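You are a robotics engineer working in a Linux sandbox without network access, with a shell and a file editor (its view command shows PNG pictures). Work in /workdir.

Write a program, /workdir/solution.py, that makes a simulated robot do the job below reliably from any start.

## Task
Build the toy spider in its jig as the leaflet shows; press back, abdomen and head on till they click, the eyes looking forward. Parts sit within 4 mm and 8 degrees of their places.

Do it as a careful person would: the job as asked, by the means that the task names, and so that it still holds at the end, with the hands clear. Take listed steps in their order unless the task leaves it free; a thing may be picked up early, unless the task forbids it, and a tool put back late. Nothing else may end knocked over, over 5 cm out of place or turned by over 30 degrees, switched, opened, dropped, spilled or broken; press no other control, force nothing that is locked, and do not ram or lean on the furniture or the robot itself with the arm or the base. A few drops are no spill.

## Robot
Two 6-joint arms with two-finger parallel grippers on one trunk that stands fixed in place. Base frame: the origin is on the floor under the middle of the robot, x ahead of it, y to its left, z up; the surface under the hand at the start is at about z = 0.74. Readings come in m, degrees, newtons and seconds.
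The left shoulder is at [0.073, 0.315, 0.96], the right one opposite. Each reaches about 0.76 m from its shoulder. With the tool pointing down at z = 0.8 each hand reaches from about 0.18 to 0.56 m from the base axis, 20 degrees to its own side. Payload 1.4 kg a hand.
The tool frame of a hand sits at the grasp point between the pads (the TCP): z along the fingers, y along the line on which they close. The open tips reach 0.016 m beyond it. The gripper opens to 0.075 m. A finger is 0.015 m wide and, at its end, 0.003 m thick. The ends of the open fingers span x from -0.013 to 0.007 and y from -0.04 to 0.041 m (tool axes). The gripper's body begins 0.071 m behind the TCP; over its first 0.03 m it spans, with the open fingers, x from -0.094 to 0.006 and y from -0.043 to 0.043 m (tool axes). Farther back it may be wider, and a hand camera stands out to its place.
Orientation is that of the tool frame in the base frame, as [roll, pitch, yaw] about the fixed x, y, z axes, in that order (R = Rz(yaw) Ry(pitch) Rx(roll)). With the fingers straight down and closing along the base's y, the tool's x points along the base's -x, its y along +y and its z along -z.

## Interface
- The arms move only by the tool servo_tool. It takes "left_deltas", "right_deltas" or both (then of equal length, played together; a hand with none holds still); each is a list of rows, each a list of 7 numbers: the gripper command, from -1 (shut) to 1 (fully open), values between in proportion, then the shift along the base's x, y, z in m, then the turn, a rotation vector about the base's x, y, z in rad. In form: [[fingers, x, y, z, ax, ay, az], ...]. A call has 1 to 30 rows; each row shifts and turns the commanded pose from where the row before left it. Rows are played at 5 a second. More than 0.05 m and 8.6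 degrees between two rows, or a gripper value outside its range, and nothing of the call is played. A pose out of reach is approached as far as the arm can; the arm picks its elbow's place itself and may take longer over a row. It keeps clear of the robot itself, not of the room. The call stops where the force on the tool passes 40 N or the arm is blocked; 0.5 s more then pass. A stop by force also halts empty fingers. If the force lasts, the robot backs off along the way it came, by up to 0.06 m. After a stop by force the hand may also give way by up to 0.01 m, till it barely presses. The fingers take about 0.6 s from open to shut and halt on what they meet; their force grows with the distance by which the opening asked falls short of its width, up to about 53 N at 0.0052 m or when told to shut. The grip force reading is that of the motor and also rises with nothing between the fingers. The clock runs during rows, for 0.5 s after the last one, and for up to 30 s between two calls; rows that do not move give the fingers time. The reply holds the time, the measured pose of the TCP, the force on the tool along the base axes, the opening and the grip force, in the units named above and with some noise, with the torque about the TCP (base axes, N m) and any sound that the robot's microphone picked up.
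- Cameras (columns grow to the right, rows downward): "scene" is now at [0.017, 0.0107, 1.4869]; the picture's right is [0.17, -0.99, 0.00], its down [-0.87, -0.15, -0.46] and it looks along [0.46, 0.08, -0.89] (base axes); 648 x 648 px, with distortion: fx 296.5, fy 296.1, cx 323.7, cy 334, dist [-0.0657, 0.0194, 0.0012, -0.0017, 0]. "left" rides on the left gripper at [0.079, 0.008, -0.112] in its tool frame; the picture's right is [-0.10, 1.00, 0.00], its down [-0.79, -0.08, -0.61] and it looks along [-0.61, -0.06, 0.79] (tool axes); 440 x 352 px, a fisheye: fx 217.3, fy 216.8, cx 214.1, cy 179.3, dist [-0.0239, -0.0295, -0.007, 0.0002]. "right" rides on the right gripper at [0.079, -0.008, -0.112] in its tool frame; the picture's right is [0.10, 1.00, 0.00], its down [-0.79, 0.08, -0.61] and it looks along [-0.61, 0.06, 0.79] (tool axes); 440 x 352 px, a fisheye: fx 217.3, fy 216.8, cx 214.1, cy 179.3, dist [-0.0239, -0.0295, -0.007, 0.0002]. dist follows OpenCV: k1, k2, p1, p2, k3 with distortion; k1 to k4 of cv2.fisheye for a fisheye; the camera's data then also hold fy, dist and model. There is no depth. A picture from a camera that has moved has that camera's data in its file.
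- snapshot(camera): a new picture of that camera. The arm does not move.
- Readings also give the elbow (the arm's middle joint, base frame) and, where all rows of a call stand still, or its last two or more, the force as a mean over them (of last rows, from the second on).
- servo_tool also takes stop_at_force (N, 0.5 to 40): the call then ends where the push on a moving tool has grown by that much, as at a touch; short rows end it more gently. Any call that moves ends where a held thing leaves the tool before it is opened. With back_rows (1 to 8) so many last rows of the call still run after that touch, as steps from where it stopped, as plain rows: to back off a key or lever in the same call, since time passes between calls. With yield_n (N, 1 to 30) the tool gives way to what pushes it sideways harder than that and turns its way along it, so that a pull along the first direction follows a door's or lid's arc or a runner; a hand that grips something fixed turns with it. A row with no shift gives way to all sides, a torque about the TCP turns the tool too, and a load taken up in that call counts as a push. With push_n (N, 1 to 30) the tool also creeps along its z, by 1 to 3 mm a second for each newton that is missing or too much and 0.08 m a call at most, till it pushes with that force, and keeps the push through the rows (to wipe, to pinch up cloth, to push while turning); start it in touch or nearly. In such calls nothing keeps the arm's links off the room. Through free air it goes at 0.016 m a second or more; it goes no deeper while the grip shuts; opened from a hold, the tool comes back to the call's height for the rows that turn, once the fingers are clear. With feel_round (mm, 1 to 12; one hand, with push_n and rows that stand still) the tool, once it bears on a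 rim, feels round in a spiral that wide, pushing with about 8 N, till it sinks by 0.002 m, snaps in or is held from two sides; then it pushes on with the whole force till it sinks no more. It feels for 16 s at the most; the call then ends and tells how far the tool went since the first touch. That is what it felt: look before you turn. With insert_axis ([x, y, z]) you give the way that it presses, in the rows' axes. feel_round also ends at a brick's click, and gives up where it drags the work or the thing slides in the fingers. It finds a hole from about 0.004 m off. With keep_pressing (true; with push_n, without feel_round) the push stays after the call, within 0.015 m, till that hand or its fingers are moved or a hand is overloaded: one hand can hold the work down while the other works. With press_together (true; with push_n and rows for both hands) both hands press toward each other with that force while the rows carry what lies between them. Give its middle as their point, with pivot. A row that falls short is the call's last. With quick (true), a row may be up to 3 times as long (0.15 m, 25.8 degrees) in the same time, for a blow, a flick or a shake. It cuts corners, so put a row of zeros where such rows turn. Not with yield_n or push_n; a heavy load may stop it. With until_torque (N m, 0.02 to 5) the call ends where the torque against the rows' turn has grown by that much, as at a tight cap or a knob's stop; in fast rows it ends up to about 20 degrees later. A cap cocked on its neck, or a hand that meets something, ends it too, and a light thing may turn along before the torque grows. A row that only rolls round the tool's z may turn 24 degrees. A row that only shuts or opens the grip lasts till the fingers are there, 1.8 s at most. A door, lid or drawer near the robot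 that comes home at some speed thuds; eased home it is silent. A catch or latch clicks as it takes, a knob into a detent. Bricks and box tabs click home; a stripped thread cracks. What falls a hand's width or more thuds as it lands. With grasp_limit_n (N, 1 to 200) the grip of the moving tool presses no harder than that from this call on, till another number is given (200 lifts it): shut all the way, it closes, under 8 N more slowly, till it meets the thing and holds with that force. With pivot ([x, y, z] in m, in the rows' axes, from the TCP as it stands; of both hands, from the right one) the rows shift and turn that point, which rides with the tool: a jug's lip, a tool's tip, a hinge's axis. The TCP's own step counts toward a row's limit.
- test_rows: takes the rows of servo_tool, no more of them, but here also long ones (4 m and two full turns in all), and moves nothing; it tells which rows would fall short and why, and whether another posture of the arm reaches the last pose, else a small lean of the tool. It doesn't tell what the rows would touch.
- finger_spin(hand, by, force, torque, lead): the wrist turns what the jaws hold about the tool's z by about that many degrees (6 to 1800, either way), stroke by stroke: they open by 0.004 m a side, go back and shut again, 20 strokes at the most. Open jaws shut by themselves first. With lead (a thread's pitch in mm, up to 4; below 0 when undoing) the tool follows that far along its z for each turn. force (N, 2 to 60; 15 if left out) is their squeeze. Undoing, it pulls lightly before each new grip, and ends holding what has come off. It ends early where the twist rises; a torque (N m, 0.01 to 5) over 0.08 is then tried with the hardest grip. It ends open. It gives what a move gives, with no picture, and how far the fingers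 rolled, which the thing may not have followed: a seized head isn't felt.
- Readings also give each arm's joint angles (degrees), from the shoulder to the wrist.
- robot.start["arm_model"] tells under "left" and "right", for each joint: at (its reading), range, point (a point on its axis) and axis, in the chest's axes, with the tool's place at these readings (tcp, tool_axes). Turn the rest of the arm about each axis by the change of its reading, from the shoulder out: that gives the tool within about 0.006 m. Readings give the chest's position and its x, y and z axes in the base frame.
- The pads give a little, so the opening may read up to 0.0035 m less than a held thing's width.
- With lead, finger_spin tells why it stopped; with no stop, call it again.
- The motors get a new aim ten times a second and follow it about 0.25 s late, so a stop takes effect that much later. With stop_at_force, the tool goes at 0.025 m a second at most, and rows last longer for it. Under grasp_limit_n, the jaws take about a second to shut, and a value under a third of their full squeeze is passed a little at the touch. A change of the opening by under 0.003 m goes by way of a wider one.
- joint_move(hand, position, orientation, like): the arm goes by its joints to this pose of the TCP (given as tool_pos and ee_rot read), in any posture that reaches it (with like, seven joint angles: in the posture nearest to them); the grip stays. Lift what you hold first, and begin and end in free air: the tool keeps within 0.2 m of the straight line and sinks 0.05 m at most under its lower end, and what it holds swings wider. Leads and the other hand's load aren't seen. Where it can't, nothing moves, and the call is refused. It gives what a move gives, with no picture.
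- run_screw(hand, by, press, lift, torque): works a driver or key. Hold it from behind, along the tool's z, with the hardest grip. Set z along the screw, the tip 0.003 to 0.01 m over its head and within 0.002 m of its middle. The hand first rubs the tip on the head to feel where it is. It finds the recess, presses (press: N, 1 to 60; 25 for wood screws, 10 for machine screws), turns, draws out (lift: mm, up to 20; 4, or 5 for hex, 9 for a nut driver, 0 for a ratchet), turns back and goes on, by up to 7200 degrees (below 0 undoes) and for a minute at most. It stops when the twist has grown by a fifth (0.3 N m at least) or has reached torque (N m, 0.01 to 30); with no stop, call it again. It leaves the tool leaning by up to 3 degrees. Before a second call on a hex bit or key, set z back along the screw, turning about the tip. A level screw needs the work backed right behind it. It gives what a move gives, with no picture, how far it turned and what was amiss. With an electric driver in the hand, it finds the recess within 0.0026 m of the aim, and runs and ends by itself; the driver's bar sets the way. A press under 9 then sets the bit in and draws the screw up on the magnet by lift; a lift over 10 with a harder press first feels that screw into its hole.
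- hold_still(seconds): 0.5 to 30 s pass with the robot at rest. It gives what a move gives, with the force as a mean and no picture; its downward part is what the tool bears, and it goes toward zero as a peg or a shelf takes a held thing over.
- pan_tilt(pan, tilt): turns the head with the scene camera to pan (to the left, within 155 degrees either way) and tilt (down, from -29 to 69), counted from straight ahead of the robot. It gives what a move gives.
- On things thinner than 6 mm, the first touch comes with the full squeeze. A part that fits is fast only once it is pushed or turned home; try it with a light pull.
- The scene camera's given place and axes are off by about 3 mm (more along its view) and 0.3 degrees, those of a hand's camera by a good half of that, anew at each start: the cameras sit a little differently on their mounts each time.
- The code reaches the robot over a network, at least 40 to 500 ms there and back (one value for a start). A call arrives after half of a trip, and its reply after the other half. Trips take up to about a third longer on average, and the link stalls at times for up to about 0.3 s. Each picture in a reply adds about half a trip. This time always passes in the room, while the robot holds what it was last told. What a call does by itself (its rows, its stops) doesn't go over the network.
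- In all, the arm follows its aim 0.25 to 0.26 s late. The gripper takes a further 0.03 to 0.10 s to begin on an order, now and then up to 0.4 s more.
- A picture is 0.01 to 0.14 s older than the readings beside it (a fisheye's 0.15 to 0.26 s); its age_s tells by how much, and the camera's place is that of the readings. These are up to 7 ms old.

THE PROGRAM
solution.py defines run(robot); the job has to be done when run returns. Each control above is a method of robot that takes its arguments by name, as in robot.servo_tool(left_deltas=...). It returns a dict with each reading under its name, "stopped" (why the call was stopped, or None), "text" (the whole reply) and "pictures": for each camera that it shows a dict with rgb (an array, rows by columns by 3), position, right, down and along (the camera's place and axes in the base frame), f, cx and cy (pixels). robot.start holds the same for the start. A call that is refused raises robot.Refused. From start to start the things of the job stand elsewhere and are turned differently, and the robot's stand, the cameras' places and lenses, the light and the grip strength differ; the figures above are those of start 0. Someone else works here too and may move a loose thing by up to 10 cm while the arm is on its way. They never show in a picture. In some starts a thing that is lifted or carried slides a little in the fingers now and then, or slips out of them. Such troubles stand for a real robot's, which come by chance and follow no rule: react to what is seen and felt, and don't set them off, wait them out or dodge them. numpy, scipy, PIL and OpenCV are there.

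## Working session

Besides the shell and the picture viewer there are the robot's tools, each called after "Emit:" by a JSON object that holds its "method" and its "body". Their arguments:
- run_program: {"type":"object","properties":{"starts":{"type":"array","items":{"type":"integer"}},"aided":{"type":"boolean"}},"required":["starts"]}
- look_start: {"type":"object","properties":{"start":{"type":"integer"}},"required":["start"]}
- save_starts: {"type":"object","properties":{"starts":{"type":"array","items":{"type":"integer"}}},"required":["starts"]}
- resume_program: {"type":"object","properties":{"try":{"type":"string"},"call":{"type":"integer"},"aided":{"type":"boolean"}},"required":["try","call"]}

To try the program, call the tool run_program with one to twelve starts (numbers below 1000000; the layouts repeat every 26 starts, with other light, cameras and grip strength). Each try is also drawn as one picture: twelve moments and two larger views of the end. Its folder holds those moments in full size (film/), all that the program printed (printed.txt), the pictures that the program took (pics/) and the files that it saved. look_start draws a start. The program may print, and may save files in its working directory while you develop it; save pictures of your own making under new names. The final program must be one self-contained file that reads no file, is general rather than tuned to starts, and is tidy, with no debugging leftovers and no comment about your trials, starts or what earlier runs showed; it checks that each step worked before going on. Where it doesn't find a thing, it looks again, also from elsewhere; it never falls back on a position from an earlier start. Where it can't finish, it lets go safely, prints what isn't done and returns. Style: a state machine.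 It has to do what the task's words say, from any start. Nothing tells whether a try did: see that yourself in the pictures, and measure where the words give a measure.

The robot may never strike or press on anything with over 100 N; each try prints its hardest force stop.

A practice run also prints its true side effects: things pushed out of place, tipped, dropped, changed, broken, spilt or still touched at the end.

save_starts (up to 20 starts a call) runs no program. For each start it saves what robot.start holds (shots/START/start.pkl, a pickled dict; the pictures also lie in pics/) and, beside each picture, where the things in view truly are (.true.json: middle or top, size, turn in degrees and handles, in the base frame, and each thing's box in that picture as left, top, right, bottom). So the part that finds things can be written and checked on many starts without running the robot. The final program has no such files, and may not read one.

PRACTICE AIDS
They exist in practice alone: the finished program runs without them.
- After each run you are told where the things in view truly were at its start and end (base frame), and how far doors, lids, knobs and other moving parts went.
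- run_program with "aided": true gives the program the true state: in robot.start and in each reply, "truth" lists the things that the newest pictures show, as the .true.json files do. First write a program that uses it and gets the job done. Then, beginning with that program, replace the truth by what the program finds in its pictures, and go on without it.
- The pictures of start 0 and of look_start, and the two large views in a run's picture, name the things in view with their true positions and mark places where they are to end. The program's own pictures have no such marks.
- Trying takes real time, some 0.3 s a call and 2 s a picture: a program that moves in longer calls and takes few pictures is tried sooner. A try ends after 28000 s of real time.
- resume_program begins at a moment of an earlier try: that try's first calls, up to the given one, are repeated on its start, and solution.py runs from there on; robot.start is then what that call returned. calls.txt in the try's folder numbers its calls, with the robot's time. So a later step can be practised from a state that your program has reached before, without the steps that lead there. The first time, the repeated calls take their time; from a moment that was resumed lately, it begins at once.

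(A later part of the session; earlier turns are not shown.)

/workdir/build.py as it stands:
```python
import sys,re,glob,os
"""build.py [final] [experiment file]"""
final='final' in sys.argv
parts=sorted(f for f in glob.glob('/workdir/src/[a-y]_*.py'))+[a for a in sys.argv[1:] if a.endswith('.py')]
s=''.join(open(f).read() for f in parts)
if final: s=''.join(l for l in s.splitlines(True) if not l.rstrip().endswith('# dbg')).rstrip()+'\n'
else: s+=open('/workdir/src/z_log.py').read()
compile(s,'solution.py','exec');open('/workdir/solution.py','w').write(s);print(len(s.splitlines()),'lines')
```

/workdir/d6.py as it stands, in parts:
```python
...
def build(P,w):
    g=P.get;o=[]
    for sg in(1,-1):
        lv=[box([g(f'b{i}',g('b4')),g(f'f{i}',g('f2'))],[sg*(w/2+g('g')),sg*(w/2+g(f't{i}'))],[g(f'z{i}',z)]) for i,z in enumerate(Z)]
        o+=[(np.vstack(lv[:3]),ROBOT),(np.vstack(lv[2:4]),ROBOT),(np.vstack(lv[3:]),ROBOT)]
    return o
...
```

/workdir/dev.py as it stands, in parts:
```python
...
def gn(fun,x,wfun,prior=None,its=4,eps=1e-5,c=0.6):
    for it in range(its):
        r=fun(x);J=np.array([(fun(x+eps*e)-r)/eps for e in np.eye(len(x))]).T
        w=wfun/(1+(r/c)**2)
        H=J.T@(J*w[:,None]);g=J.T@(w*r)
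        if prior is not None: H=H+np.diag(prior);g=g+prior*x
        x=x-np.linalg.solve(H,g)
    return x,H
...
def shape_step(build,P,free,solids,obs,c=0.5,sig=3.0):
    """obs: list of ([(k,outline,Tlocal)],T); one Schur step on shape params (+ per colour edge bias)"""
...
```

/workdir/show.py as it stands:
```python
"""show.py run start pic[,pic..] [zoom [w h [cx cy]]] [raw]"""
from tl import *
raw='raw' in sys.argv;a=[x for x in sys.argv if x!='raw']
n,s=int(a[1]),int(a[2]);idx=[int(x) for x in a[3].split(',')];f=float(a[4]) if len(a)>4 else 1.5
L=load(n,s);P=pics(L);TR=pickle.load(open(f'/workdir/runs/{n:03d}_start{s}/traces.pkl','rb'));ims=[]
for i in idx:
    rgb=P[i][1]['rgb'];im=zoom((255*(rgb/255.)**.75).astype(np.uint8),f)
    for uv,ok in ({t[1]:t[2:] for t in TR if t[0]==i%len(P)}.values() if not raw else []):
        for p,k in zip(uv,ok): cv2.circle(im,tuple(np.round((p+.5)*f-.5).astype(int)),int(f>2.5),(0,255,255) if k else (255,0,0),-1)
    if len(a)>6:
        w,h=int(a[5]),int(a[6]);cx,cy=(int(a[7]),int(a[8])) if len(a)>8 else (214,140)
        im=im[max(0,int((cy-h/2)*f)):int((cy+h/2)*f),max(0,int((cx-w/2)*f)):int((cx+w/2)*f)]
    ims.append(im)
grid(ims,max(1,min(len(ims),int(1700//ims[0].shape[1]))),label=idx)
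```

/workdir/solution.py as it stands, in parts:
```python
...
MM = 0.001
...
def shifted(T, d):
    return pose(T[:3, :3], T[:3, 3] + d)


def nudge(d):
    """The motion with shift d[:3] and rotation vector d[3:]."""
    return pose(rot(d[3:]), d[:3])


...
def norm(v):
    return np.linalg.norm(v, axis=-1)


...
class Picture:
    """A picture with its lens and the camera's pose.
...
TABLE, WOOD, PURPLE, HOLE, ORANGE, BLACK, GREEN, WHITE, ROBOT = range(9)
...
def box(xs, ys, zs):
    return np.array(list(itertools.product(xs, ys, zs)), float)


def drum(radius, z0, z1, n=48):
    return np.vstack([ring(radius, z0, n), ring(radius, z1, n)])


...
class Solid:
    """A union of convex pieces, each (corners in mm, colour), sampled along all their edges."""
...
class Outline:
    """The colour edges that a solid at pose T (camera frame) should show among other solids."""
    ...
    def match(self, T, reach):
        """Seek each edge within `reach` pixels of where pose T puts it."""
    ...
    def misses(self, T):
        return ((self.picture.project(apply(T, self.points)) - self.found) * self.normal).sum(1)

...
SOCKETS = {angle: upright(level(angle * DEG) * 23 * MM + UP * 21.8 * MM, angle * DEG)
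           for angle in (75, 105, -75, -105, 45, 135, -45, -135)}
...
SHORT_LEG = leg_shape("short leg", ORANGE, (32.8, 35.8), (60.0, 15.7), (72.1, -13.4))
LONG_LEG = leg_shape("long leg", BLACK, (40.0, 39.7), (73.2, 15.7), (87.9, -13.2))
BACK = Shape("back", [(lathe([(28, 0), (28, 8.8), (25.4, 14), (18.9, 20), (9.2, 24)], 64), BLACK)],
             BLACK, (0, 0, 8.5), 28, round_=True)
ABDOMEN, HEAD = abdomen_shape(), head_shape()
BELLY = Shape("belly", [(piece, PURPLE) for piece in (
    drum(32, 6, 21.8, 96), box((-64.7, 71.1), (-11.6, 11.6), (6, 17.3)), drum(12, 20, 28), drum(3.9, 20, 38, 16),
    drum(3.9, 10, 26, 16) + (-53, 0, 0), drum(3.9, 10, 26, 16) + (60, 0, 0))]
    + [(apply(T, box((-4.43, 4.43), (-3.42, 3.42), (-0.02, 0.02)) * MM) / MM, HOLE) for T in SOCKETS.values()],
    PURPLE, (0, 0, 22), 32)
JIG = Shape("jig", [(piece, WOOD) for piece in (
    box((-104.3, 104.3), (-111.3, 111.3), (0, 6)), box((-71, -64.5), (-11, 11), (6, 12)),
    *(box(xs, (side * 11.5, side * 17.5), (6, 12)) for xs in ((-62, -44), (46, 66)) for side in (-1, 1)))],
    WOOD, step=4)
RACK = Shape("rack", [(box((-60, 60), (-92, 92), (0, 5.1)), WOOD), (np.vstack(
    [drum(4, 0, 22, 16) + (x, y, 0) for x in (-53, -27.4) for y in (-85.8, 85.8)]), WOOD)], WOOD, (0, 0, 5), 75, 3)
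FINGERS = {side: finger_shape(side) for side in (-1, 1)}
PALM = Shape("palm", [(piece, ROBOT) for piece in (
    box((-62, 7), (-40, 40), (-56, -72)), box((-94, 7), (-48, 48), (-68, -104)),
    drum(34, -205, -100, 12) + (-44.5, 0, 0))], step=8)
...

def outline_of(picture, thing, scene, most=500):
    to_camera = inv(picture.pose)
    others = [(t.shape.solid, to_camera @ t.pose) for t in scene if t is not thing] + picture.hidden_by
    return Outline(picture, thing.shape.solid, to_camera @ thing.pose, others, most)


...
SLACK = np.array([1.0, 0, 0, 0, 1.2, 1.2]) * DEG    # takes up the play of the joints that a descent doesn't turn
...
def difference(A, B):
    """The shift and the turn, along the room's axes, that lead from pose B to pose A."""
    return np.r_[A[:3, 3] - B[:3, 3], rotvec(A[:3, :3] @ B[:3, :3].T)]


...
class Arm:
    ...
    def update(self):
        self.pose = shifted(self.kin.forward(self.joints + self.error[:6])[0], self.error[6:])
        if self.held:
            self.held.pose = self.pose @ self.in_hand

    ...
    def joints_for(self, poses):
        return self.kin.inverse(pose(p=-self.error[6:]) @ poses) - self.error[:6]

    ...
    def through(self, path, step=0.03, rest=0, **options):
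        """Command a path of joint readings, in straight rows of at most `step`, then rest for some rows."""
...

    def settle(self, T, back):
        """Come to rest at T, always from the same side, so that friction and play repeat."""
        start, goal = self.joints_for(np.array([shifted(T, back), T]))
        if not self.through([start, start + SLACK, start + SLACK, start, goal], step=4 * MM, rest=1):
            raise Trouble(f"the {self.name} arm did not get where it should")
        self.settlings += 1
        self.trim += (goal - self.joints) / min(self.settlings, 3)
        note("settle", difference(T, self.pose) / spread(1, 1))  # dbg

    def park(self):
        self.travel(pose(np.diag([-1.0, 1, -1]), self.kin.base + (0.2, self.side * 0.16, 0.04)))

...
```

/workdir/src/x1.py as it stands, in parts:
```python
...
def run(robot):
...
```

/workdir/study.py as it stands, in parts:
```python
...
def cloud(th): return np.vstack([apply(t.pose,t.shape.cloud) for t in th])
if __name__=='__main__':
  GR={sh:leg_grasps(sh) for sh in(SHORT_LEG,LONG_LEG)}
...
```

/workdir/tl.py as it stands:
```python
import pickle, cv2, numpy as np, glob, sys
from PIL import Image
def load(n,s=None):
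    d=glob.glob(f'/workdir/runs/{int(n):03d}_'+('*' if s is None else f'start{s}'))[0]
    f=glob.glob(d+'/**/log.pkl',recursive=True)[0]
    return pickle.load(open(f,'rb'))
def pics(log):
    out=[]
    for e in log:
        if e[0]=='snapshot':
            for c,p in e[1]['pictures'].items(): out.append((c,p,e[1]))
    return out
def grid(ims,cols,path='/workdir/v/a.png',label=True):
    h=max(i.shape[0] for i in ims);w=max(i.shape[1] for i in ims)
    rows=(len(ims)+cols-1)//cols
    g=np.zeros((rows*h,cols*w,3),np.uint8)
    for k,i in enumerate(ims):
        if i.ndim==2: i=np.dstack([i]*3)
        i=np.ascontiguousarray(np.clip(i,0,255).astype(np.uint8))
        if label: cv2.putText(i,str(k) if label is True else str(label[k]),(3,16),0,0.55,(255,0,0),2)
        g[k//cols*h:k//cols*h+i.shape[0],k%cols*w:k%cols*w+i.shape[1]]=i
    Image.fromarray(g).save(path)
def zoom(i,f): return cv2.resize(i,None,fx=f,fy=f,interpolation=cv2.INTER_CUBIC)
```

```bash
cd /workdir; for s in 15 11; do echo S$s; grep -E "PECK|=====|RESULT|TEXT" runs/009_start$s/notes.txt | head -34 | cut -d' ' -f3- | cut -c1-150;  sed -n '/===== back/,$p' runs/009_start$s/notes.txt | grep -v -E "settle|File|~~|^  |at grasp|pre-grasp" | cut -c1-140; done
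```

```text
S15
===== left rim 25.00
PECK 0 -2  -1.6/ 4.4  -3.2/ 0.9  -2.6/ 2.2  -2.5/ 1.5  -2.3/ 4.2
PECK 0 -1  -1.6/ 2.1  -1.4/ 2.5  -3.8/ 0.0  -4.8/ 0.5  -2.9/ 3.5
PECK 0 0  -2.2/ 4.6  -3.2/ 1.9  -3.0/ 1.2  -3.6/ 1.3  -2.7/ 2.6
PECK 0 1  -2.1/ 5.9  -3.6/ 1.8  -4.8/ 1.1  -2.8/ 1.5  -3.1/ 1.7
PECK 0 2  -2.5/ 5.9  -2.5/ 6.8  -3.7/ 2.0  -3.5/ 2.0  -2.5/ 4.7
PECK 1 -2  -1.9/ 5.4  -6.9/-1.1  -6.8/-1.3  -6.5/-1.4  -1.5/ 4.3
PECK 1 -1  -1.8/ 4.3  -7.6/-1.2  -1.9/ 5.8  -6.8/-1.1  -2.1/ 6.4
PECK 1 0  -8.0/-0.9  -3.7/ 2.9  -7.3/-1.0  -2.5/ 8.4  -2.6/ 8.1
PECK 1 1  -2.6/ 8.2  -3.0/ 7.7  -2.6/ 7.8  -2.9/ 7.9  -2.6/ 7.4
PECK 1 2  -2.6/ 7.8  -3.2/ 7.9  -2.3/ 6.0  -2.7/ 7.7  -2.6/ 5.4
PECK -1 -2  -1.2/ 4.6  -5.2/ 0.4  -6.1/ 0.0  -1.5/ 4.2  -2.9/ 2.5
PECK -1 -1  -1.2/ 3.6  -3.7/ 0.2  -4.4/ 0.1  -3.8/ 0.4  -3.7/ 0.4
PECK -1 0  -3.4/ 0.2  -4.2/ 0.1  -4.2/ 0.3  -3.4/ 0.3  -3.2/ 0.4
PECK -1 1  -1.1/ 4.4  -3.8/ 0.3  -3.0/ 0.3  -4.5/ 0.4  -3.3/ 0.2
PECK -1 2  -1.5/ 5.5  -1.3/ 4.3  -3.1/ 0.4  -3.5/ 0.4  -2.9/ 0.2
RESULT TRUE d[-0.8  2.5 -0.1] z0.775 yaw 75.0 tilt 0
===== right rim 20.00
PECK 0 -2  -2.3/ 5.7  -2.2/ 4.8  -1.8/ 2.6  -1.9/ 3.2  -2.1/ 1.6
PECK 0 -1  -3.6/ 0.9  -2.2/ 5.6  -2.2/ 5.8  -2.2/ 1.6  -2.2/ 5.4
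PECK 0 0  -3.7/ 1.2  -2.3/ 0.5  -2.3/ 1.1  -2.8/ 1.6  -2.4/ 5.2
PECK 0 1  -2.3/ 5.2  -3.6/ 1.0  -2.0/ 1.1  -3.7/ 1.2  -1.6/ 1.3
PECK 0 2  -2.1/ 2.2  -4.0/ 0.7  -2.8/ 1.6  -3.6/ 0.6  -4.2/ 1.2
PECK 1 -2  -6.2/-1.0  -1.4/ 5.4  -1.5/ 5.1  -5.0/-1.0  -5.2/-1.1
PECK 1 -1  -1.4/ 3.6  -1.6/ 4.2  -4.8/-1.1  -5.3/-0.4  -5.2/-1.3
PECK 1 0  -1.7/ 2.6  -1.6/ 3.9  -5.0/-1.0  -5.5/-0.6  -4.6/-1.0
PECK 1 1  -1.9/ 4.5  -1.7/ 3.8  -1.1/ 1.9  -1.6/ 3.1  -1.4/ 2.5
PECK 1 2  -1.7/ 2.2  -1.6/ 2.5  -2.5/ 0.3  -1.2/ 1.9  -2.7/-0.0
PECK -1 -2  -1.7/-0.0  -2.2/ 1.1  -2.6/ 2.4  -2.8/ 3.1  -2.8/ 3.2
PECK -1 -1  -3.7/ 0.5  -4.4/ 0.5  -4.9/ 0.1  -4.9/ 0.3  -4.9/-0.1
PECK -1 0  -3.5/ 1.7  -4.4/-0.0  -4.4/ 0.7  -3.6/ 0.9  -2.5/ 1.8
PECK -1 1  -3.6/ 0.6  -3.0/ 0.6  -3.2/ 0.2  -3.5/ 1.4  -3.2/ 0.9
PECK -1 2  -3.2/ 1.7  -2.1/ 1.5  -2.3/ 1.7  -2.5/ 1.2  -2.6/ 0.8
RESULT TRUE d[ 0.4 -2.2 -0.1] z0.775 yaw -75.0 tilt 0
c375 p29 ===== back left 40.00
c377 p30 loose 0.98 [-0.3  0.2  2.8  0.1  0.1 -0. ] part [ 8.1 -1.2  0.   0.   0.   0. ] []
c379 p31 loose 0.88 [ 0.3 -0.3 -2.3 -0.2 -0.2  0. ] part [ 1.1 -1.2  0.   0.   0.   0. ] []
c381 p32 loose 0.81 [ 0.  -0.1  0.3 -0.1 -0.2  0. ] part [-1.7  0.6  0.   0.   0.   0. ] []
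c383 p33 loose 0.85 [ 0.   0.  -0.1 -0.1 -0.1  0. ] part [-0. -0.  0.  0.  0.  0.] []
c385 p33 closed 54.50 [-3.8  1.3  3.4]
c387 p34 held 0.93 [-0.4 -0.2 -0.3  0.3  0.6 -0.6] 54.50
c387 p34 TRUE d[-6.5  4.7 -1.8] z0.767 yaw -164.0 tilt 0
c389 p35 held 0.92 [ 0.   0.   0.1  0.1 -0.1 -0.3] 54.50
c389 p35 jig 0.91 0.85 [-0.5  0.5 -1.4  0.1  0.2  0.2] belly [-0.4 -1.3  0.3]
c391 p36 held 0.90 [ 0.3 -0.3  0.1 -0.7 -0.8  0.1] 54.50
c391 p36 jig 0.88 0.78 [ 0.  -1.6  0.9  0.1 -0.  -0.3] belly [-0.3 -1.5  0.1]
c391 p36 HOVER error [-12.3  -0.7  -3.4  -0.4  -1.   -0. ] TRUE d[-1.3  3.2  1.4] z0.791 yaw 167.0 tilt 1
c393 p37 held 0.86 [ 0.  -0.1 -0.2  0.3  0.4 -0.1] 54.50
c393 p37 jig 0.91 0.75 [-0.2  0.  -0.2  0.   0.1 -0.1] belly [-0.1 -1.6  0.2]
c393 p37 HOVER error [-1.  -0.2 -0.7  0.1  0.7 -0.2] TRUE d[-1.   3.4  0.7] z0.793 yaw 167.0 tilt 0
c394 p37 down 10 [ 0.1 -0.   9.3  0.1  0.1 -0.1] F [ 2.6 -1.2  0.1]
c395 p37 down 8 [-0.1  0.2  8.1  0.   0.  -0.2] F [-4.1  1.8  1.7]
c396 p37 down 6 [ 1.1 -0.4  7.1 -0.1 -0.2 -0.2] F [-4.8  1.9  2.1]
c397 p37 down 4 [ 1.2 -0.7  5.6 -0.3 -0.4 -0.3] F [-0.7  0.6  2.4]
c398 p37 down 2 [ 0.8 -0.6  3.  -0.3 -0.3 -0.3] F [-0.2 -0.1  1.8]
c399 p37 down 0 [ 1.  -0.5  1.5 -0.3 -0.3 -0.3] F [-0.  -0.3  2.2]
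c400 p37 down -2 [ 1.2 -1.2  0.2 -0.3 -0.3 -0.4] F [-2.8  1.5  3.3]
c401 p37 TEXT None heard: snap
c401 p37 down -4 [ 1.4 -0.8 -0.8 -0.3 -0.3 -0.3] F [-2.9  1.1  5. ]
c402 p37 down -6 [ 1.4 -0.9 -1.3 -0.5 -0.4 -0.3] F [-4.2  2.   7. ]
c403 p37 down -8 [ 1.9 -1.8 -1.9 -0.7 -0.4 -0.2] F [-5.8  2.9  9.6]
c404 p37 down -10 [ 1.9 -3.3 -2.6 -0.9 -0.4 -0.3] F [-6.2  3.9 13.7]
c405 p37 down -12 [ 1.9 -3.2 -2.9 -1.  -0.5 -0.4] F [-5.   3.5 14.9]
c406 p37 down -14 [ 1.9 -3.8 -3.  -1.1 -0.5 -0.6] F [-6.5  4.5 17. ]
c407 p38 held 0.75 [-0.2  0.4  0.1  0.8  1.5  0. ] 54.50
c407 p38 jig 0.85 0.85 [ 1.7  3.1  2.7 -0.4 -0.2  0.4] belly [ 0.9 -0.9  0.5]
c407 p38 seen [ 1.9  0.2 -0.2 -0.5  0.7 -0.1] F [-6.5  4.5 17. ]
c407 p38 TRUE d[-0.8  2.3  1.2] z0.781 yaw 167.0 tilt 0
c411 p39 RESULT TRUE d[0.1 1.6 1. ] z0.781 yaw 167.0 tilt 0
c412 p39 ===== abdomen right 45.00
c415 p40 loose 0.91 [-0.1 -0.2  0.5  0.3  0.2  0. ] part [ 5.7 -0.6  0.   0.   0.   0. ] []
c417 p41 loose 0.84 [-0.5 -0.2  1.7  0.5  0.1  0. ] part [-2.1 -2.   0.   0.   0.   0. ] []
c419 p42 loose 0.87 [-0.4 -0.   0.9  0.2 -0.   0. ] part [-3.9  0.2  0.   0.   0.  -0. ] []
c421 p43 loose 0.86 [ 0.1 -0.  -0.   0.1 -0.2 -0. ] part [-0.3  0.1  0.   0.   0.  -0. ] []
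c423 p43 closed 47.50 [-7.2  0.6  1.4]
c425 p44 held 0.93 [-1.3 -0.5  1.3 -0.3  1.   0.3] 47.50
c425 p44 TRUE d[ 3.   4.7 -2. ] z0.78 yaw -121.0 tilt 0
c427 p45 held 0.92 [-0.2  0.1  0.2  0.1 -0.4  0.1] 47.50
c427 p45 jig 0.92 0.92 [-0.4  3.5 -2.3 -1.  -0.  -0.1] belly [ 0.3  0.7 -0. ]
c429 p46 held 0.84 [ 1.   0.2  0.   0.1 -0.4 -0. ] 47.50
c429 p46 jig 0.92 0.72 [ 0.5 -0.2  1.5  0.1  0.1  0.1] belly [-0.1  0.5 -0.1]
c429 p46 HOVER error [-15.9  -3.1   1.9   0.5  -0.3   0. ] TRUE d[0.6 0.3 0.2] z0.795 yaw -92.0 tilt 1
c431 p47 held 0.85 [-0.9 -0.2 -0.  -0.5  0.1  0.6] 47.50
c431 p47 jig 0.91 0.74 [ 0.3 -0.  -0.5  0.1 -0.  -0.1] belly [-0.1  0.6 -0.1]
c431 p47 HOVER error [-1.8  0.4 -1.7 -0.6  0.1  0.5] TRUE d[ 1.   0.9 -0.3] z0.791 yaw -92.0 tilt 1
c432 p47 down 10 [-1.5 -0.1  8.3 -0.4  0.1  0.4] F [-4.4 -1.9  1.4]
c433 p47 down 8 [-1.4 -0.6  7.  -0.4  0.1  0.3] F [-3.8 -1.9  2. ]
c434 p47 down 6 [-1.2 -0.1  4.7 -0.4  0.1  0.4] F [0.5 0.5 1.6]
c435 p47 down 4 [-1.2 -0.2  2.6 -0.4  0.2  0.4] F [-5.5 -2.8  1.5]
c436 p47 down 2 [-1.  -0.2  1.1 -0.4  0.2  0.4] F [-1.8 -0.8  2.4]
c437 p47 TEXT None heard: snap
c437 p47 down 0 [-1.1 -0.4 -0.2 -0.1  0.1  0.3] F [-3.8 -2.   4. ]
c438 p47 down -2 [-0.8 -0.1 -0.9 -0.1 -0.   0.3] F [-1.7 -1.2  6.1]
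c439 p47 down -4 [-0.5  0.7 -1.3  0.1 -0.1  0.5] F [-9.1 -5.1  8.5]
c440 p47 down -6 [-0.6  1.6 -2.1  0.2 -0.   0.7] F [-6.5 -4.3 10.7]
c441 p47 down -8 [-0.5  1.9 -2.5  0.3 -0.1  0.6] F [-6.6 -4.8 12.3]
c442 p47 down -10 [-0.1  2.  -2.9  0.4 -0.2  0.7] F [-8.3 -6.5 14.4]
c443 p47 down -12 [ 0.1  2.4 -3.7  0.6 -0.3  0.8] F [-11.5  -8.9  17.5]
c444 p47 down -14 [ 0.4  2.4 -4.2  0.9 -0.4  0.8] F [-11.1  -9.6  20.5]
c445 p48 held 0.68 [-1.1  0.4  0.7  0.4  2.4 -0.5] 47.60
c445 p48 jig 0.80 0.10 [ 5.7 -2.3  3.   0.6  0.6  0.5] belly [-0.1  0.2  0.5]
Traceback (most recent call last):
<run_path>.Trouble: the belly was not recognised

c445 p48 cpu 19.37
S11
===== left rim 30.00
PECK 0 -2  -1.3/ 5.5  -2.4/ 2.9  -2.4/ 1.9  -5.0/-0.4  -2.1/ 3.5
PECK 0 -1  -1.6/ 4.2  -3.9/ 1.5  -3.0/ 1.5  -4.1/ 1.1  -2.9/ 2.3
PECK 0 0  -1.6/ 3.6  -2.5/ 0.8  -3.2/ 1.3  -3.1/ 1.2  -4.2/ 1.7
PECK 0 1  -1.9/ 2.6  -3.9/ 1.1  -4.4/ 1.1  -4.6/ 0.3  -3.9/ 1.3
PECK 0 2  -1.8/ 4.1  -2.6/ 1.7  -3.7/ 0.5  -3.1/ 1.6  -4.0/ 0.8
PECK 1 -2  -1.5/ 7.0  -8.0/-0.9  -7.0/-1.1  -1.2/ 5.4  -1.2/ 4.8
PECK 1 -1  -5.7/-0.8  -5.3/-0.6  -6.2/-1.1  -5.9/-0.4  -1.4/ 5.8
PECK 1 0  -5.8/-0.8  -6.7/-0.8  -6.4/-0.7  -6.9/-0.8  -7.0/-1.0
PECK 1 1  -6.3/-1.1  -7.5/-1.0  -7.3/-0.8  -6.3/-1.1  -5.9/-1.4
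PECK 1 2  -6.3/-1.1  -5.3/-1.1  -6.0/-0.6  -6.8/-0.8  -5.4/-0.8
PECK -1 -2  -1.0/ 2.4  -1.3/ 2.5  -1.0/ 2.5  -1.2/ 3.1  -1.2/ 2.6
PECK -1 -1  -1.5/ 3.6  -2.1/ 2.3  -1.4/ 3.2  -2.5/ 2.1  -2.5/ 2.4
PECK -1 0  -2.6/ 0.3  -3.9/ 0.2  -2.2/ 1.9  -1.2/ 1.0  -1.7/ 1.3
PECK -1 1  -2.7/ 0.4  -3.0/ 1.0  -3.6/ 0.4  -2.6/ 0.8  -1.6/ 1.4
PECK -1 2  -3.3/ 0.3  -3.3/-0.2  -3.4/ 0.2  -3.0/ 1.3  -2.3/ 0.8
RESULT TRUE d[-3.   1.3 -0.2] z0.775 yaw 74.0 tilt 0
===== right rim 30.00
PECK 0 -2  -1.7/ 3.1  -2.3/ 3.2  -1.5/ 4.9  -1.8/ 4.3  -1.6/ 5.1
PECK 0 -1  -1.9/ 1.9  -1.6/ 1.8  -1.8/ 2.7  -2.9/ 1.6  -1.6/ 1.9
PECK 0 0  -2.0/ 3.4  -3.0/ 1.2  -2.7/ 1.6  -2.8/ 1.1  -2.3/ 0.9
PECK 0 1  -2.2/ 4.1  -1.9/ 1.5  -3.8/ 0.8  -2.7/ 1.6  -2.2/ 1.0
PECK 0 2  -2.2/ 4.8  -2.1/ 2.8  -1.9/ 1.2  -1.9/ 1.8  -3.0/ 0.1
PECK 1 -2  -4.7/-1.3  -5.9/-1.3  -5.3/-0.7  -5.1/-1.1  -4.0/-1.2
PECK 1 -1  -3.8/-1.3  -4.2/-0.9  -4.0/-1.8  -3.9/-1.1  -1.1/ 4.2
PECK 1 0  -5.3/-1.3  -5.7/-1.0  -5.6/-0.5  -5.0/-1.2  -1.1/ 4.2
PECK 1 1  -6.0/-1.5  -6.3/-1.3  -6.4/-1.0  -5.6/-1.0  -4.9/-1.3
PECK 1 2  -5.7/-0.9  -6.1/-0.9  -5.8/-1.0  -5.7/-0.9  -1.0/ 4.1
PECK -1 -2  -2.0/ 0.5  -2.5/ 0.1  -2.7/ 0.1  -2.4/ 0.1  -3.4/ 0.7
PECK -1 -1  -1.7/ 3.1  -2.2/ 4.3  -5.7/ 0.2  -5.5/ 0.4  -5.9/ 0.1
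PECK -1 0  -1.9/ 2.3  -2.2/ 4.3  -2.5/ 2.2  -5.0/ 0.4  -5.7/ 1.3
PECK -1 1  -2.3/ 3.9  -2.3/ 2.6  -4.6/ 0.2  -1.7/ 3.4  -2.8/ 3.7
PECK -1 2  -2.3/ 4.1  -1.9/ 3.2  -5.5/ 0.4  -2.2/ 2.3  -1.9/ 2.8
RESULT TRUE d[-3.7 -1.3 -0.2] z0.775 yaw -75.0 tilt 0
c377 p30 ===== back left 30.00
c380 p31 loose 0.98 [ 0.2 -0.2 -1.4  0.2  0.1  0. ] part [ 3.9 -7.   0.   0.   0.   0. ] []
c382 p32 loose 0.98 [-0.3  0.2  1.  -0.  -0.2  0. ] part [-0.1  0.3  0.   0.   0.   0. ] []
c384 p33 loose 0.98 [ 0.   0.  -0.3 -0.1 -0.2 -0. ] part [-0.2 -0.3  0.   0.   0.   0. ] []
c386 p33 closed 54.40 [-2.5  2.5  5.8]
c388 p34 held 0.89 [-0.1 -0.7 -0.3 -0.1  0.6  0.1] 54.40
c388 p34 TRUE d[-5.5  6.7 -0.8] z0.771 yaw 76.0 tilt 0
c390 p35 held 0.94 [-0.1 -0.   0.   0.4  0.1  1. ] 54.40
c390 p35 jig 0.92 0.88 [ 0.7  0.5  1.2  0.  -0.   0.1] belly [ 0.3 -0.8 -0.2]
c392 p36 held 0.85 [ 0.3 -0.2 -0.2 -0.6 -0.4 -0. ] 54.40
c392 p36 jig 0.92 0.73 [-1.  -0.4  0.4  0.   0.1 -0.1] belly [ 0.5 -1.  -0.5]
c392 p36 HOVER error [-5.4 -1.4  3.7 -0.6  0.5  0. ] TRUE d[-5.1  1.9  1.3] z0.798 yaw 75.0 tilt 1
c394 p37 held 0.86 [ 0.4 -0.3 -0.2  0.4 -0.7 -0.5] 54.40
c394 p37 jig 0.88 0.78 [ 0.5  0.4  0.1 -0.   0.1 -0.1] belly [ 0.3 -1.1 -0.1]
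c394 p37 HOVER error [ 1.9 -0.   0.4  0.2 -0.7 -0.7] TRUE d[-6.   2.3  1.6] z0.795 yaw 75.0 tilt 0
c395 p37 down 10 [ 0.3  0.2  8.7  0.1  0.  -0.4] F [ 1.5 -1.6  0.8]
c396 p37 down 8 [ 1.1 -0.1  6.8 -0.  -0.2 -0.4] F [ 2.  -1.7  1.2]
c397 p37 down 6 [ 1.8 -0.5  6.  -0.1 -0.3 -0.3] F [-1.4  0.4  1.6]
c398 p37 down 4 [ 1.6 -0.3  3.3 -0.1 -0.1 -0.4] F [-3.8  1.5  1.4]
c399 p37 down 2 [ 1.4  0.   1.8 -0.1 -0.1 -0.4] F [-0.4 -0.3  1.9]
c400 p37 down 0 [ 1.5 -0.6  0.1 -0.2 -0.2 -0.4] F [ 1.4 -0.6  2. ]
c401 p37 down -2 [ 1.7 -1.  -0.6 -0.3 -0.3 -0.4] F [ 0.1 -0.5  3.7]
c402 p37 TEXT None heard: snap
c402 p37 down -4 [ 1.6 -1.1 -1.6 -0.2 -0.2 -0.5] F [-4.4  2.4  4.8]
c403 p37 down -6 [ 1.7 -1.2 -2.1 -0.1 -0.3 -0.4] F [-2.4  1.5  7. ]
c404 p37 down -8 [ 2.4 -0.9 -3.  -0.2 -0.4 -0.3] F [-7.3  3.8  9.7]
c405 p37 down -10 [ 2.3 -0.8 -3.6 -0.2 -0.4 -0.3] F [-8.6  4.1 12.8]
c406 p37 down -12 [ 2.3 -0.9 -3.9 -0.2 -0.4 -0.3] F [-8.3  4.3 14.3]
c407 p37 down -14 [ 2.6 -0.4 -4.1 -0.2 -0.4 -0.3] F [-2.6  0.3 16.7]
c408 p38 held 0.81 [-1.   1.   0.6  0.8  1.   0.8] 54.40
c408 p38 jig 0.83 0.74 [-0.  -0.8  3.1 -0.2 -0.6  0. ] belly [ 1.2 -1.1 -0. ]
c408 p38 seen [ 1.8 -0.3 -0.4  0.5  0.1  0.5] F [-2.6  0.3 16.7]
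c408 p38 TRUE d[-4.1  1.6  1.4] z0.781 yaw 76.0 tilt 0
c412 p39 RESULT TRUE d[-3.3  1.1  1. ] z0.781 yaw 75.0 tilt 0
c413 p39 ===== abdomen right 40.00
c415 p40 loose 0.89 [-0.2 -0.1  1.5  0.   0.2 -0. ] part [-3.5  0.7  0.   0.   0.   0. ] []
c417 p41 loose 0.87 [ 0.1  0.1 -0.1 -0.   0.4 -0. ] part [-0.6 -0.4  0.   0.   0.  -0. ] []
c419 p42 loose 0.85 [ 0.1  0.1 -0.4 -0.   0.4 -0. ] part [-0.2 -0.3  0.   0.   0.  -0. ] []
c421 p43 loose 0.86 [-0.  -0.1  0.3  0.   0.1  0. ] part [0.2 0.5 0.  0.  0.  0. ] []
c423 p43 closed 48.30 [-1.5 -0.3  2.2]
c425 p44 held 0.91 [-1.8 -0.5 -0.1 -1.1  0.9  0.1] 48.30
c425 p44 TRUE d[ 2.5 -1.6 -0.7] z0.783 yaw 39.0 tilt 0
c427 p45 held 0.91 [ 0.1 -0.2  0.2 -0.3  0.   0.1] 47.90
c427 p45 jig 0.90 0.93 [-0.6  0.3 -3.9  0.5 -0.1 -0.1] belly [0.3 0.3 0.1]
c429 p46 held 0.87 [ 0.4  0.3 -0.1 -0.1  0.1 -0.1] 47.90
c429 p46 jig 0.87 0.81 [-1.4  2.6  0.7 -0.4 -0.1 -0.3] belly [-0.1  1.4 -0.3]
c429 p46 HOVER error [-1.7  4.  -1.6 -0.  -0.1  0.1] TRUE d[-0.9  1.1 -0.3] z0.791 yaw 40.0 tilt 1
c431 p47 held 0.80 [-0.3 -0.   0.   0.1  0.3  0. ] 47.90
c431 p47 jig 0.86 0.77 [ 0.6 -0.9 -0.2  0.   0.1  0.1] belly [-0.1  1.3 -0.4]
c431 p47 HOVER error [-1.8 -1.2 -1.3  0.1  0.4  0.2] TRUE d[-0.3  0.5 -0.6] z0.791 yaw 40.0 tilt 1
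c432 p47 down 10 [-2.1  0.1  8.  -0.   0.2  0.2] F [-2.4 -1.4  1.2]
c433 p47 down 8 [-1.5 -0.1  7.1  0.   0.3  0.3] F [-6.8 -3.8  2.9]
c434 p47 down 6 [-1.5 -0.2  6.7 -0.1  0.4  0.2] F [-5.5 -2.7  5.1]
c435 p47 down 4 [-1.4 -0.5  5.9  0.   0.4  0.2] F [-9.5 -5.4  7.5]
c436 p47 down 2 [-1.5 -0.   5.2  0.   0.3  0.3] F [-0.1  0.3  9.8]
c437 p47 TEXT None heard: snap
c437 p47 down 0 [-1.9 -0.3 -0.3 -0.1  0.5  0.2] F [-3.  -1.5  5.1]
c438 p47 down -2 [-1.9  0.1 -1.  -0.   0.4  0.2] F [-6.9 -4.2  6.7]
c439 p47 down -4 [-1.5 -0.8 -1.6 -0.1  0.5  0.2] F [-1.5 -0.8 10.4]
c440 p47 down -6 [-1.7 -0.4 -2.  -0.1  0.5  0.2] F [-7.3 -4.  10.5]
c441 p47 down -8 [-1.9  0.  -2.7 -0.1  0.5  0.2] F [-9.8 -5.5 13.2]
c442 p47 down -10 [-1.7 -0.3 -3.3  0.   0.6  0.3] F [-6.1 -3.5 15.8]
c443 p47 down -12 [-1.8  0.1 -3.8  0.1  0.5  0.3] F [-8.2 -5.4 18.1]
c444 p47 down -14 [-1.8  0.1 -4.1  0.1  0.5  0.3] F [-9.2 -5.3 18.9]
c445 p48 held 0.81 [ 1.1  0.1  0.4 -0.9  0.5  0.7] 47.90
c445 p48 jig 0.72 0.79 [ 0.2 -1.8  4.1  1.2 -1.2  0.5] belly [ 0.2 -0.   0. ]
c445 p48 seen [-0.1 -1.1  0.5  0.2 -0.3  1.4] F [-9.2 -5.3 18.9]
c445 p48 TRUE d[-1.8  1.4 -0.5] z0.782 yaw 41.0 tilt 1
c449 p49 RESULT TRUE d[-2.9 -0.8  0.1] z0.782 yaw 41.0 tilt 0
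c450 p49 ===== head left 20.00
c452 p50 loose 0.81 [ 0.4 -0.2 -4.5  0.1  0.3 -0. ] part [ 2.  -3.1  0.   0.   0.  -8.2] []
c454 p51 loose 0.65 [-0.1  0.1 -0.4  0.3  0.6  0. ] part [-2.2  1.9  0.   0.   0.  -0.2] []
c456 p52 loose 0.75 [-0.1  0.  -0.2  0.3  0.5  0. ] part [-0.5 -0.1  0.   0.   0.  -0.4] []
c458 p53 loose 0.83 [-0.1  0.1  0.1  0.3  0.6 -0. ] part [-0.4  0.3  0.   0.   0.   0.3] []
c460 p53 closed 32.60 [ 0.9 -0.6  1.1]
c462 p54 held 0.67 [ 0.9 -0.1  0.8  0.2  2.1 -0.2] 32.60
c462 p54 TRUE d[-1.3  1.3 -1.7] z0.775 yaw -92.0 tilt 1
c464 p55 held 0.79 [ 1.3 -1.1  1.2 -0.1 -0.2  0.3] 32.60
c464 p55 jig 0.95 0.87 [ 3.  -3.5  2.1 -0.4 -1.7  0.2] belly [ 1.  -0.6  0.3]
c466 p56 held 0.74 [-1.1 -0.5  0.1 -1.   1.9  1.4] 32.60
c466 p56 jig 0.91 0.75 [-0.5  1.5  0.5 -0.3 -0.1  0. ] belly [ 0.3 -0.5 -0.3]
c466 p56 HOVER error [ 1.3 -1.   3.4 -0.7  2.3  2.3] TRUE d[ 2.  -2.4 -3.8] z0.785 yaw -84.0 tilt 3
c468 p57 held 0.71 [-0.2  0.  -0.3 -0.4 -0.2 -0.1] 32.60
c468 p57 jig 0.94 0.87 [ 0.6 -0.4  0.5 -0.  -0.   0.1] belly [ 0.6 -0.7 -0.5]
c468 p57 HOVER error [ 0.3 -0.1  1.5 -0.2 -0.2 -0.1] TRUE d[ 1.  -2.7 -3.9] z0.783 yaw -86.0 tilt 5
c469 p57 down 10 [ 0.   0.2 12.  -0.2 -0.1 -0.1] F [ 3.4 -2.4  6.7]
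c470 p57 down 8 [-0.4  0.5 11.3 -0.1  0.  -0.1] F [-1.6  0.9  6.8]
c471 p57 down 6 [-0.7  0.5 11.1  0.1  0.  -0.1] F [ 0.1 -0.3  9.2]
c472 p57 down 4 [-1.1  1.1 10.5  0.2  0.2 -0.1] F [ 2.2 -1.4 12.9]
c473 p57 down 2 [-1.9  1.4  9.8  0.3  0.2 -0.1] F [ 1.4 -0.6 14.8]
c474 p57 down 0 [-2.5  2.2  9.4  0.4  0.4 -0.1] F [-0.   0.2 16.3]
c475 p57 down -2 [-3.   2.8  9.   0.6  0.5 -0.2] F [ 0.4  0.1 17.6]
c476 p57 down -4 [-3.3  2.8  8.1  0.7  0.6 -0.2] F [-3.9  2.5 20.3]
c477 p57 down -6 [-3.2  3.2  7.8  0.7  0.6 -0.2] F [-4.8  3.1 21.9]
c478 p57 down -8 [-3.4  3.8  7.1  0.8  0.5 -0.2] F [-5.5  3.9 24.4]
c479 p57 down -10 [-3.6  3.8  6.7  0.9  0.6 -0.3] F [-3.   1.8 26.4]
c480 p57 down -12 [-3.4  4.   6.4  1.   0.5 -0.3] F [-5.1  3.3 27.1]
c481 p57 down -14 [-2.9  4.2  4.6  1.   0.4 -0.4] F [-5.3  3.7 28.6]
c482 p58 held 0.74 [ 0.7 -0.3  0.2 -1.  -1.7 -0.3] 32.60
c482 p58 jig 0.92 0.87 [ 2.4 -0.7  6.8 -0.5 -0.6  0.1] belly [ 0.5 -1.2 -0.2]
c482 p58 seen [-4.7  4.9 11.6  0.5 -0.7 -0.6] F [-5.3  3.7 28.6]
c482 p58 TRUE d[ 1.5 -2.3 -4. ] z0.782 yaw -87.0 tilt 5
c486 p59 RESULT TRUE d[ 13.7 -92.7 -11.5] z0.763 yaw -144.0 tilt 92
c488 p59 cpu 21.23
```

```bash
cd /workdir
python3 show.py 9 11 50,53,54,55,57,59 4 130 130 214 150
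```

```text
(no output)
```

View /workdir/v/a.png

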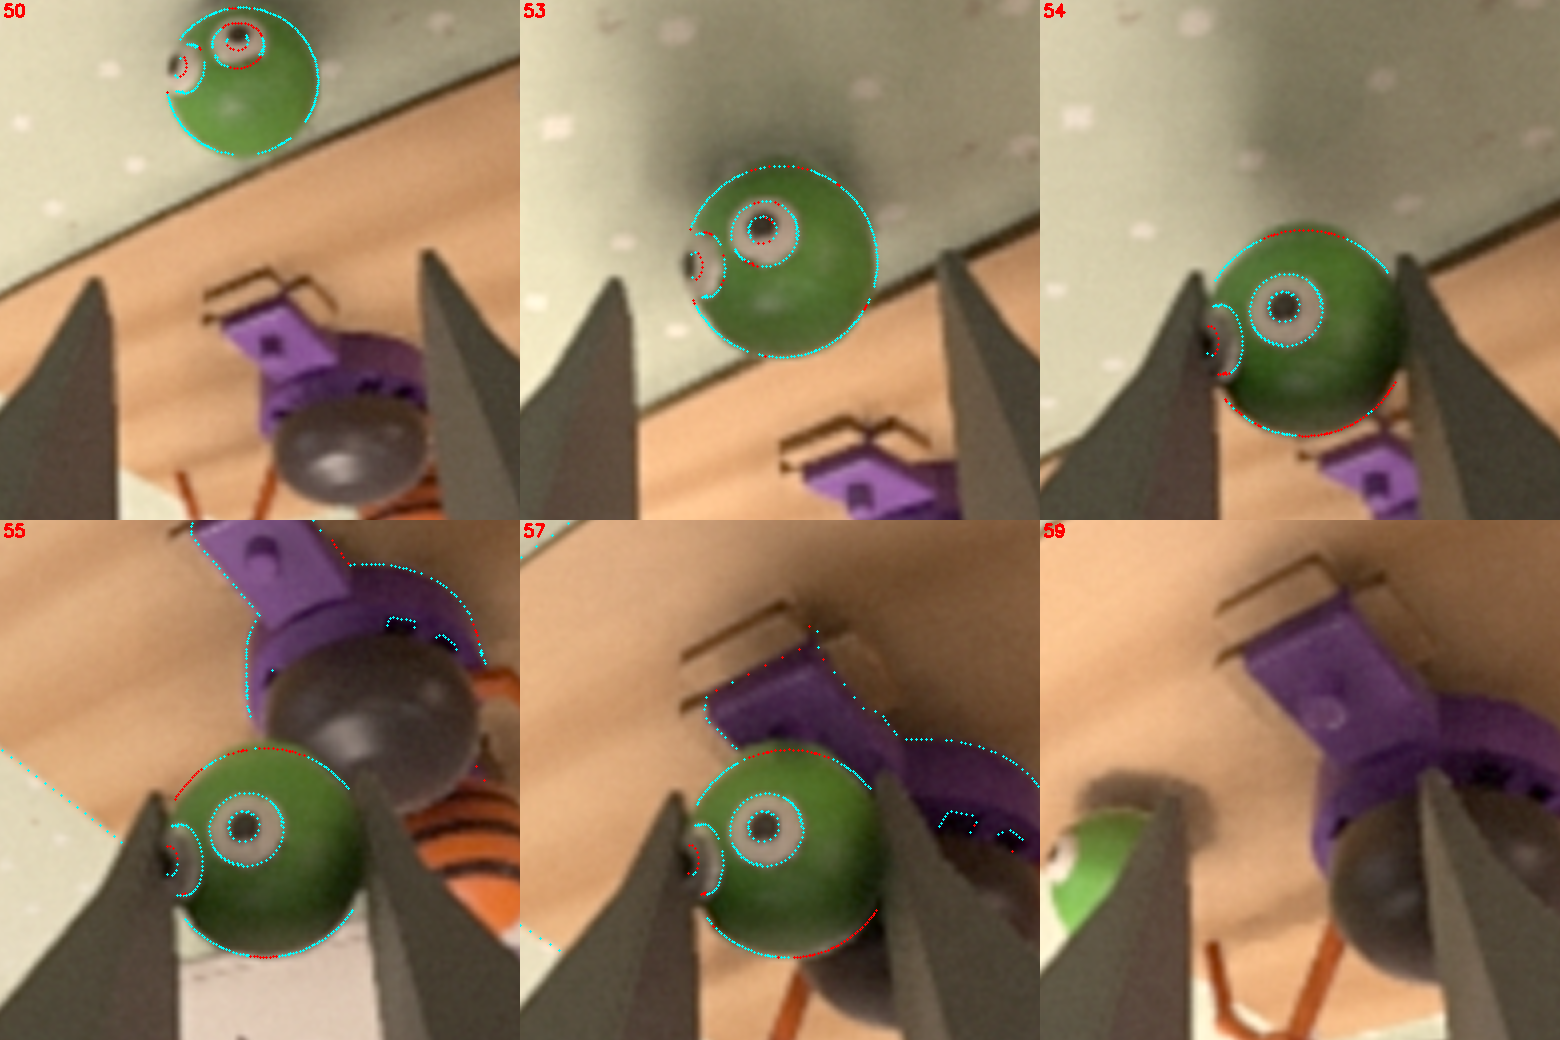

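```bash
cd /workdir && ls runs/009_start11 && cp solution.py runs/009_start11/sol.py && cp solution.py runs/009_start15/sol.py && python3 - <<'E'
import subprocess
subprocess.run('python3 build.py src/x1.py',shell=True)
s=open('solution.py').read()
a=s.index('    def settle(');b=s.index('    def park(')
s=s[:a]+'''    def settle(self, T, back, within=0.4 * MM, tries=3):
        start, goal = self.joints_for(np.array([shifted(T, back), T]))
        for _ in range(tries):
            self.through([start, start + SLACK, start + SLACK, start, goal], step=5 * MM, rest=1)
            self.trim += 0.8 * (goal - self.joints)
            if norm(difference(T, self.pose)[:3]) < within:
                break

'''+s[b:]
open('runs/008_start9/sol.py','w').write(s)
E
cat > replay.py <<'E'
from tl import *
class End(BaseException): pass
class Fake:
    class Refused(Exception): pass
    def __init__(s,log): s.log=log;s.i=0;s.start=log[0][1]
    def __getattr__(s,name):
        def call(**k):
            s.i+=1
            if s.i>=len(s.log) or s.log[s.i][0]!=name: raise End(f'diverged at {s.i} of {len(s.log)}')
            return s.log[s.i][1]
        return call
def replay(n,st,path,hook=None):
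    G={};exec(compile(open(path).read(),path,'exec'),G)
    if hook: hook(G)
    try: G['_run'](G['Logged'](Fake(load(n,st))))
    except (End,G['Trouble']) as e: print(e)
    return G
if __name__=='__main__':
    OBS={}
    for n,st in((8,9),(9,11),(9,15)):
        def hook(G):
            old=G['outline_of']
            def oo(p,t,scene,most=500):
                if most==500:
                    C=G['inv'](p.pose);OBS[n,st,p.number,t.shape.name]=(C@t.pose,[(x.shape.name,C@x.pose) for x in scene if x is not t],[T for _,T in p.hidden_by],p.pose)
                return old(p,t,scene,most)
            G['outline_of']=oo
        replay(n,st,f'runs/{n:03d}_start{st}/sol.py',hook)
    pickle.dump(OBS,open('obs.pkl','wb'))
    import collections;print(collections.Counter(k[3] for k in OBS))
E
python3 replay.py
cat > ba.py <<'E'
from dev import *
import dev
SH={s.name:s for s in(SHORT_LEG,LONG_LEG,BACK,ABDOMEN,HEAD,BELLY,JIG,RACK)}
OBS=pickle.load(open('obs.pkl','rb'));LOGS={}
def views(name,every=1):
    out=[]
    for k in [k for k in OBS if k[3]==name][::every]:
        if k[:2] not in LOGS: LOGS[k[:2]]=pics(load(*k[:2]))
        p=Picture(LOGS[k[:2]][k[2]][1]);T,oth,hid,p.pose=OBS[k];p.key=k;p.truth=LOGS[k[:2]][k[2]][2].get('truth')
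        p.T=T;p.others=[(SH[n].solid,X) for n,X in oth if not(name=='belly' and n=='jig')]+list(zip((FINGERS[-1].solid,FINGERS[1].solid,PALM.solid),hid));out.append(p)
    return out
def ba(V,build,P,free,steps_,its=4,rotprior=.05,sig=3):
    for it in range(its):
        solids=[Solid(b,s) for b,s in zip(build(P),steps_)];obs=[]
        for p in V:
            O=[Outline(p,s,p.T,[(t,p.T) for t in solids if t is not s]+p.others) for s in solids]
            for o in O:o.match(p.T,3 if it<2 else 2)
            x,H=gn(lambda x:np.concatenate([o.misses(p.T@nudge(x)) for o in O]),np.zeros(6),np.concatenate([o.weight for o in O]),np.r_[[1/0.01**2]*3,[1/rotprior**2]*3],c=1)
            p.T=p.T@nudge(x);p.O=O;obs.append(([(k,o,np.eye(4)) for k,o in enumerate(O)],p.T))
        r=shape_step(build,P,free,solids,obs,c=1 if it<2 else .6,sig=sig)
    print(round(r,3),{k:round(P[k],2) for k in free})
E
cat > x.py <<'E'
from ba import *
P=dict(R=32,top=21.8,x0=-64.7,x1=71.1,w=11.6,bt=17.3,pr=3.9,ph=38,ph2=26,px0=-53,px1=60,sr=23,sa=4.43,sb=3.42,jx0=-104.3,jx1=104.3,jy=111.3,jz=6,bz=6,gz=12,gy=11.5,gx=-64.5,ga=-44,gb=46,gc=66)
def build(P):
    globals().update({'_'+k:v for k,v in P.items()})
    b=[(p,PURPLE) for p in(drum(_R,_bz,_top,96),box((_x0,_x1),(-_w,_w),(_bz,_bt)),drum(12,20,29),drum(_pr,20,_ph,16),drum(_pr,10,_ph2,16)+(_px0,0,0),drum(_pr,10,_ph2,16)+(_px1,0,0))]
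    b+=[(box((_sr-_sa,_sr+_sa),(-_sb,_sb),(_top-.02,_top+.02))@T[:3,:3].T,HOLE) for T in SOCKETS.values()]
    j=[(p,WOOD) for p in(box((_jx0,_jx1),(-_jy,_jy),(0,_jz)),box((-71,_gx),(-11,11),(5,_gz)),*(box(xs,(s*_gy,s*17.5),(5,_gz)) for xs in((-62,_ga),(_gb,_gc)) for s in(-1,1)))]
    return [b,j]
V=views('belly')
for key in((8,9),(9,11),(9,15),None):
    Q=dict(P);ba([v for v in V if key is None or v.key[:2]==key],build,Q,[k for k in P if k not in('sr','jz')],(1.2,3),its=5)
E
time python3 x.py
```

```text
calls.txt
film
film.png
log.pkl
notes.txt
pics
printed.txt
solution.py
traces.pkl
1114 lines
the belly was not recognised
the belly was not recognised
Counter({'jig': 86, 'belly': 86, 'short leg': 78, 'rack': 42, 'long leg': 36, 'abdomen': 18, 'back': 17, 'finger': 12, 'head': 9})
0.312 {'R': 32.2, 'top': 22.42, 'x0': -64.59, 'x1': 71.97, 'w': 12.08, 'bt': 17.39, 'pr': 3.88, 'ph': 36.89, 'ph2': 26.42, 'px0': -53.94, 'px1': 60.08, 'sa': 4.77, 'sb': 3.82, 'jx0': -104.99, 'jx1': 105.78, 'jy': 112.21, 'bz': 6.78, 'gz': 12.34, 'gy': 13.0, 'gx': -66.17, 'ga': -44.36, 'gb': 47.94, 'gc': 69.65}
0.261 {'R': 31.88, 'top': 22.15, 'x0': -64.3, 'x1': 70.87, 'w': 11.21, 'bt': 17.95, 'pr': 3.88, 'ph': 37.53, 'ph2': 26.76, 'px0': -52.59, 'px1': 59.73, 'sa': 4.29, 'sb': 3.19, 'jx0': -104.64, 'jx1': 104.66, 'jy': 111.54, 'bz': 6.87, 'gz': 11.39, 'gy': 12.15, 'gx': -64.76, 'ga': -42.64, 'gb': 44.81, 'gc': 65.09}
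0.281 {'R': 31.95, 'top': 22.67, 'x0': -64.27, 'x1': 70.99, 'w': 11.33, 'bt': 18.47, 'pr': 3.84, 'ph': 38.24, 'ph2': 27.39, 'px0': -52.74, 'px1': 59.68, 'sa': 4.25, 'sb': 3.19, 'jx0': -104.76, 'jx1': 105.84, 'jy': 111.77, 'bz': 7.51, 'gz': 13.29, 'gy': 12.77, 'gx': -65.25, 'ga': -43.17, 'gb': 46.06, 'gc': 69.53}
0.311 {'R': 32.02, 'top': 22.26, 'x0': -64.38, 'x1': 71.52, 'w': 11.71, 'bt': 17.57, 'pr': 3.94, 'ph': 37.48, 'ph2': 26.63, 'px0': -52.88, 'px1': 59.83, 'sa': 4.45, 'sb': 3.38, 'jx0': -104.72, 'jx1': 105.19, 'jy': 111.76, 'bz': 6.97, 'gz': 12.44, 'gy': 12.78, 'gx': -65.47, 'ga': -43.41, 'gb': 45.12, 'gc': 69.01}
real	0m26.693s
user	0m47.812s
sys	0m0.997s
```

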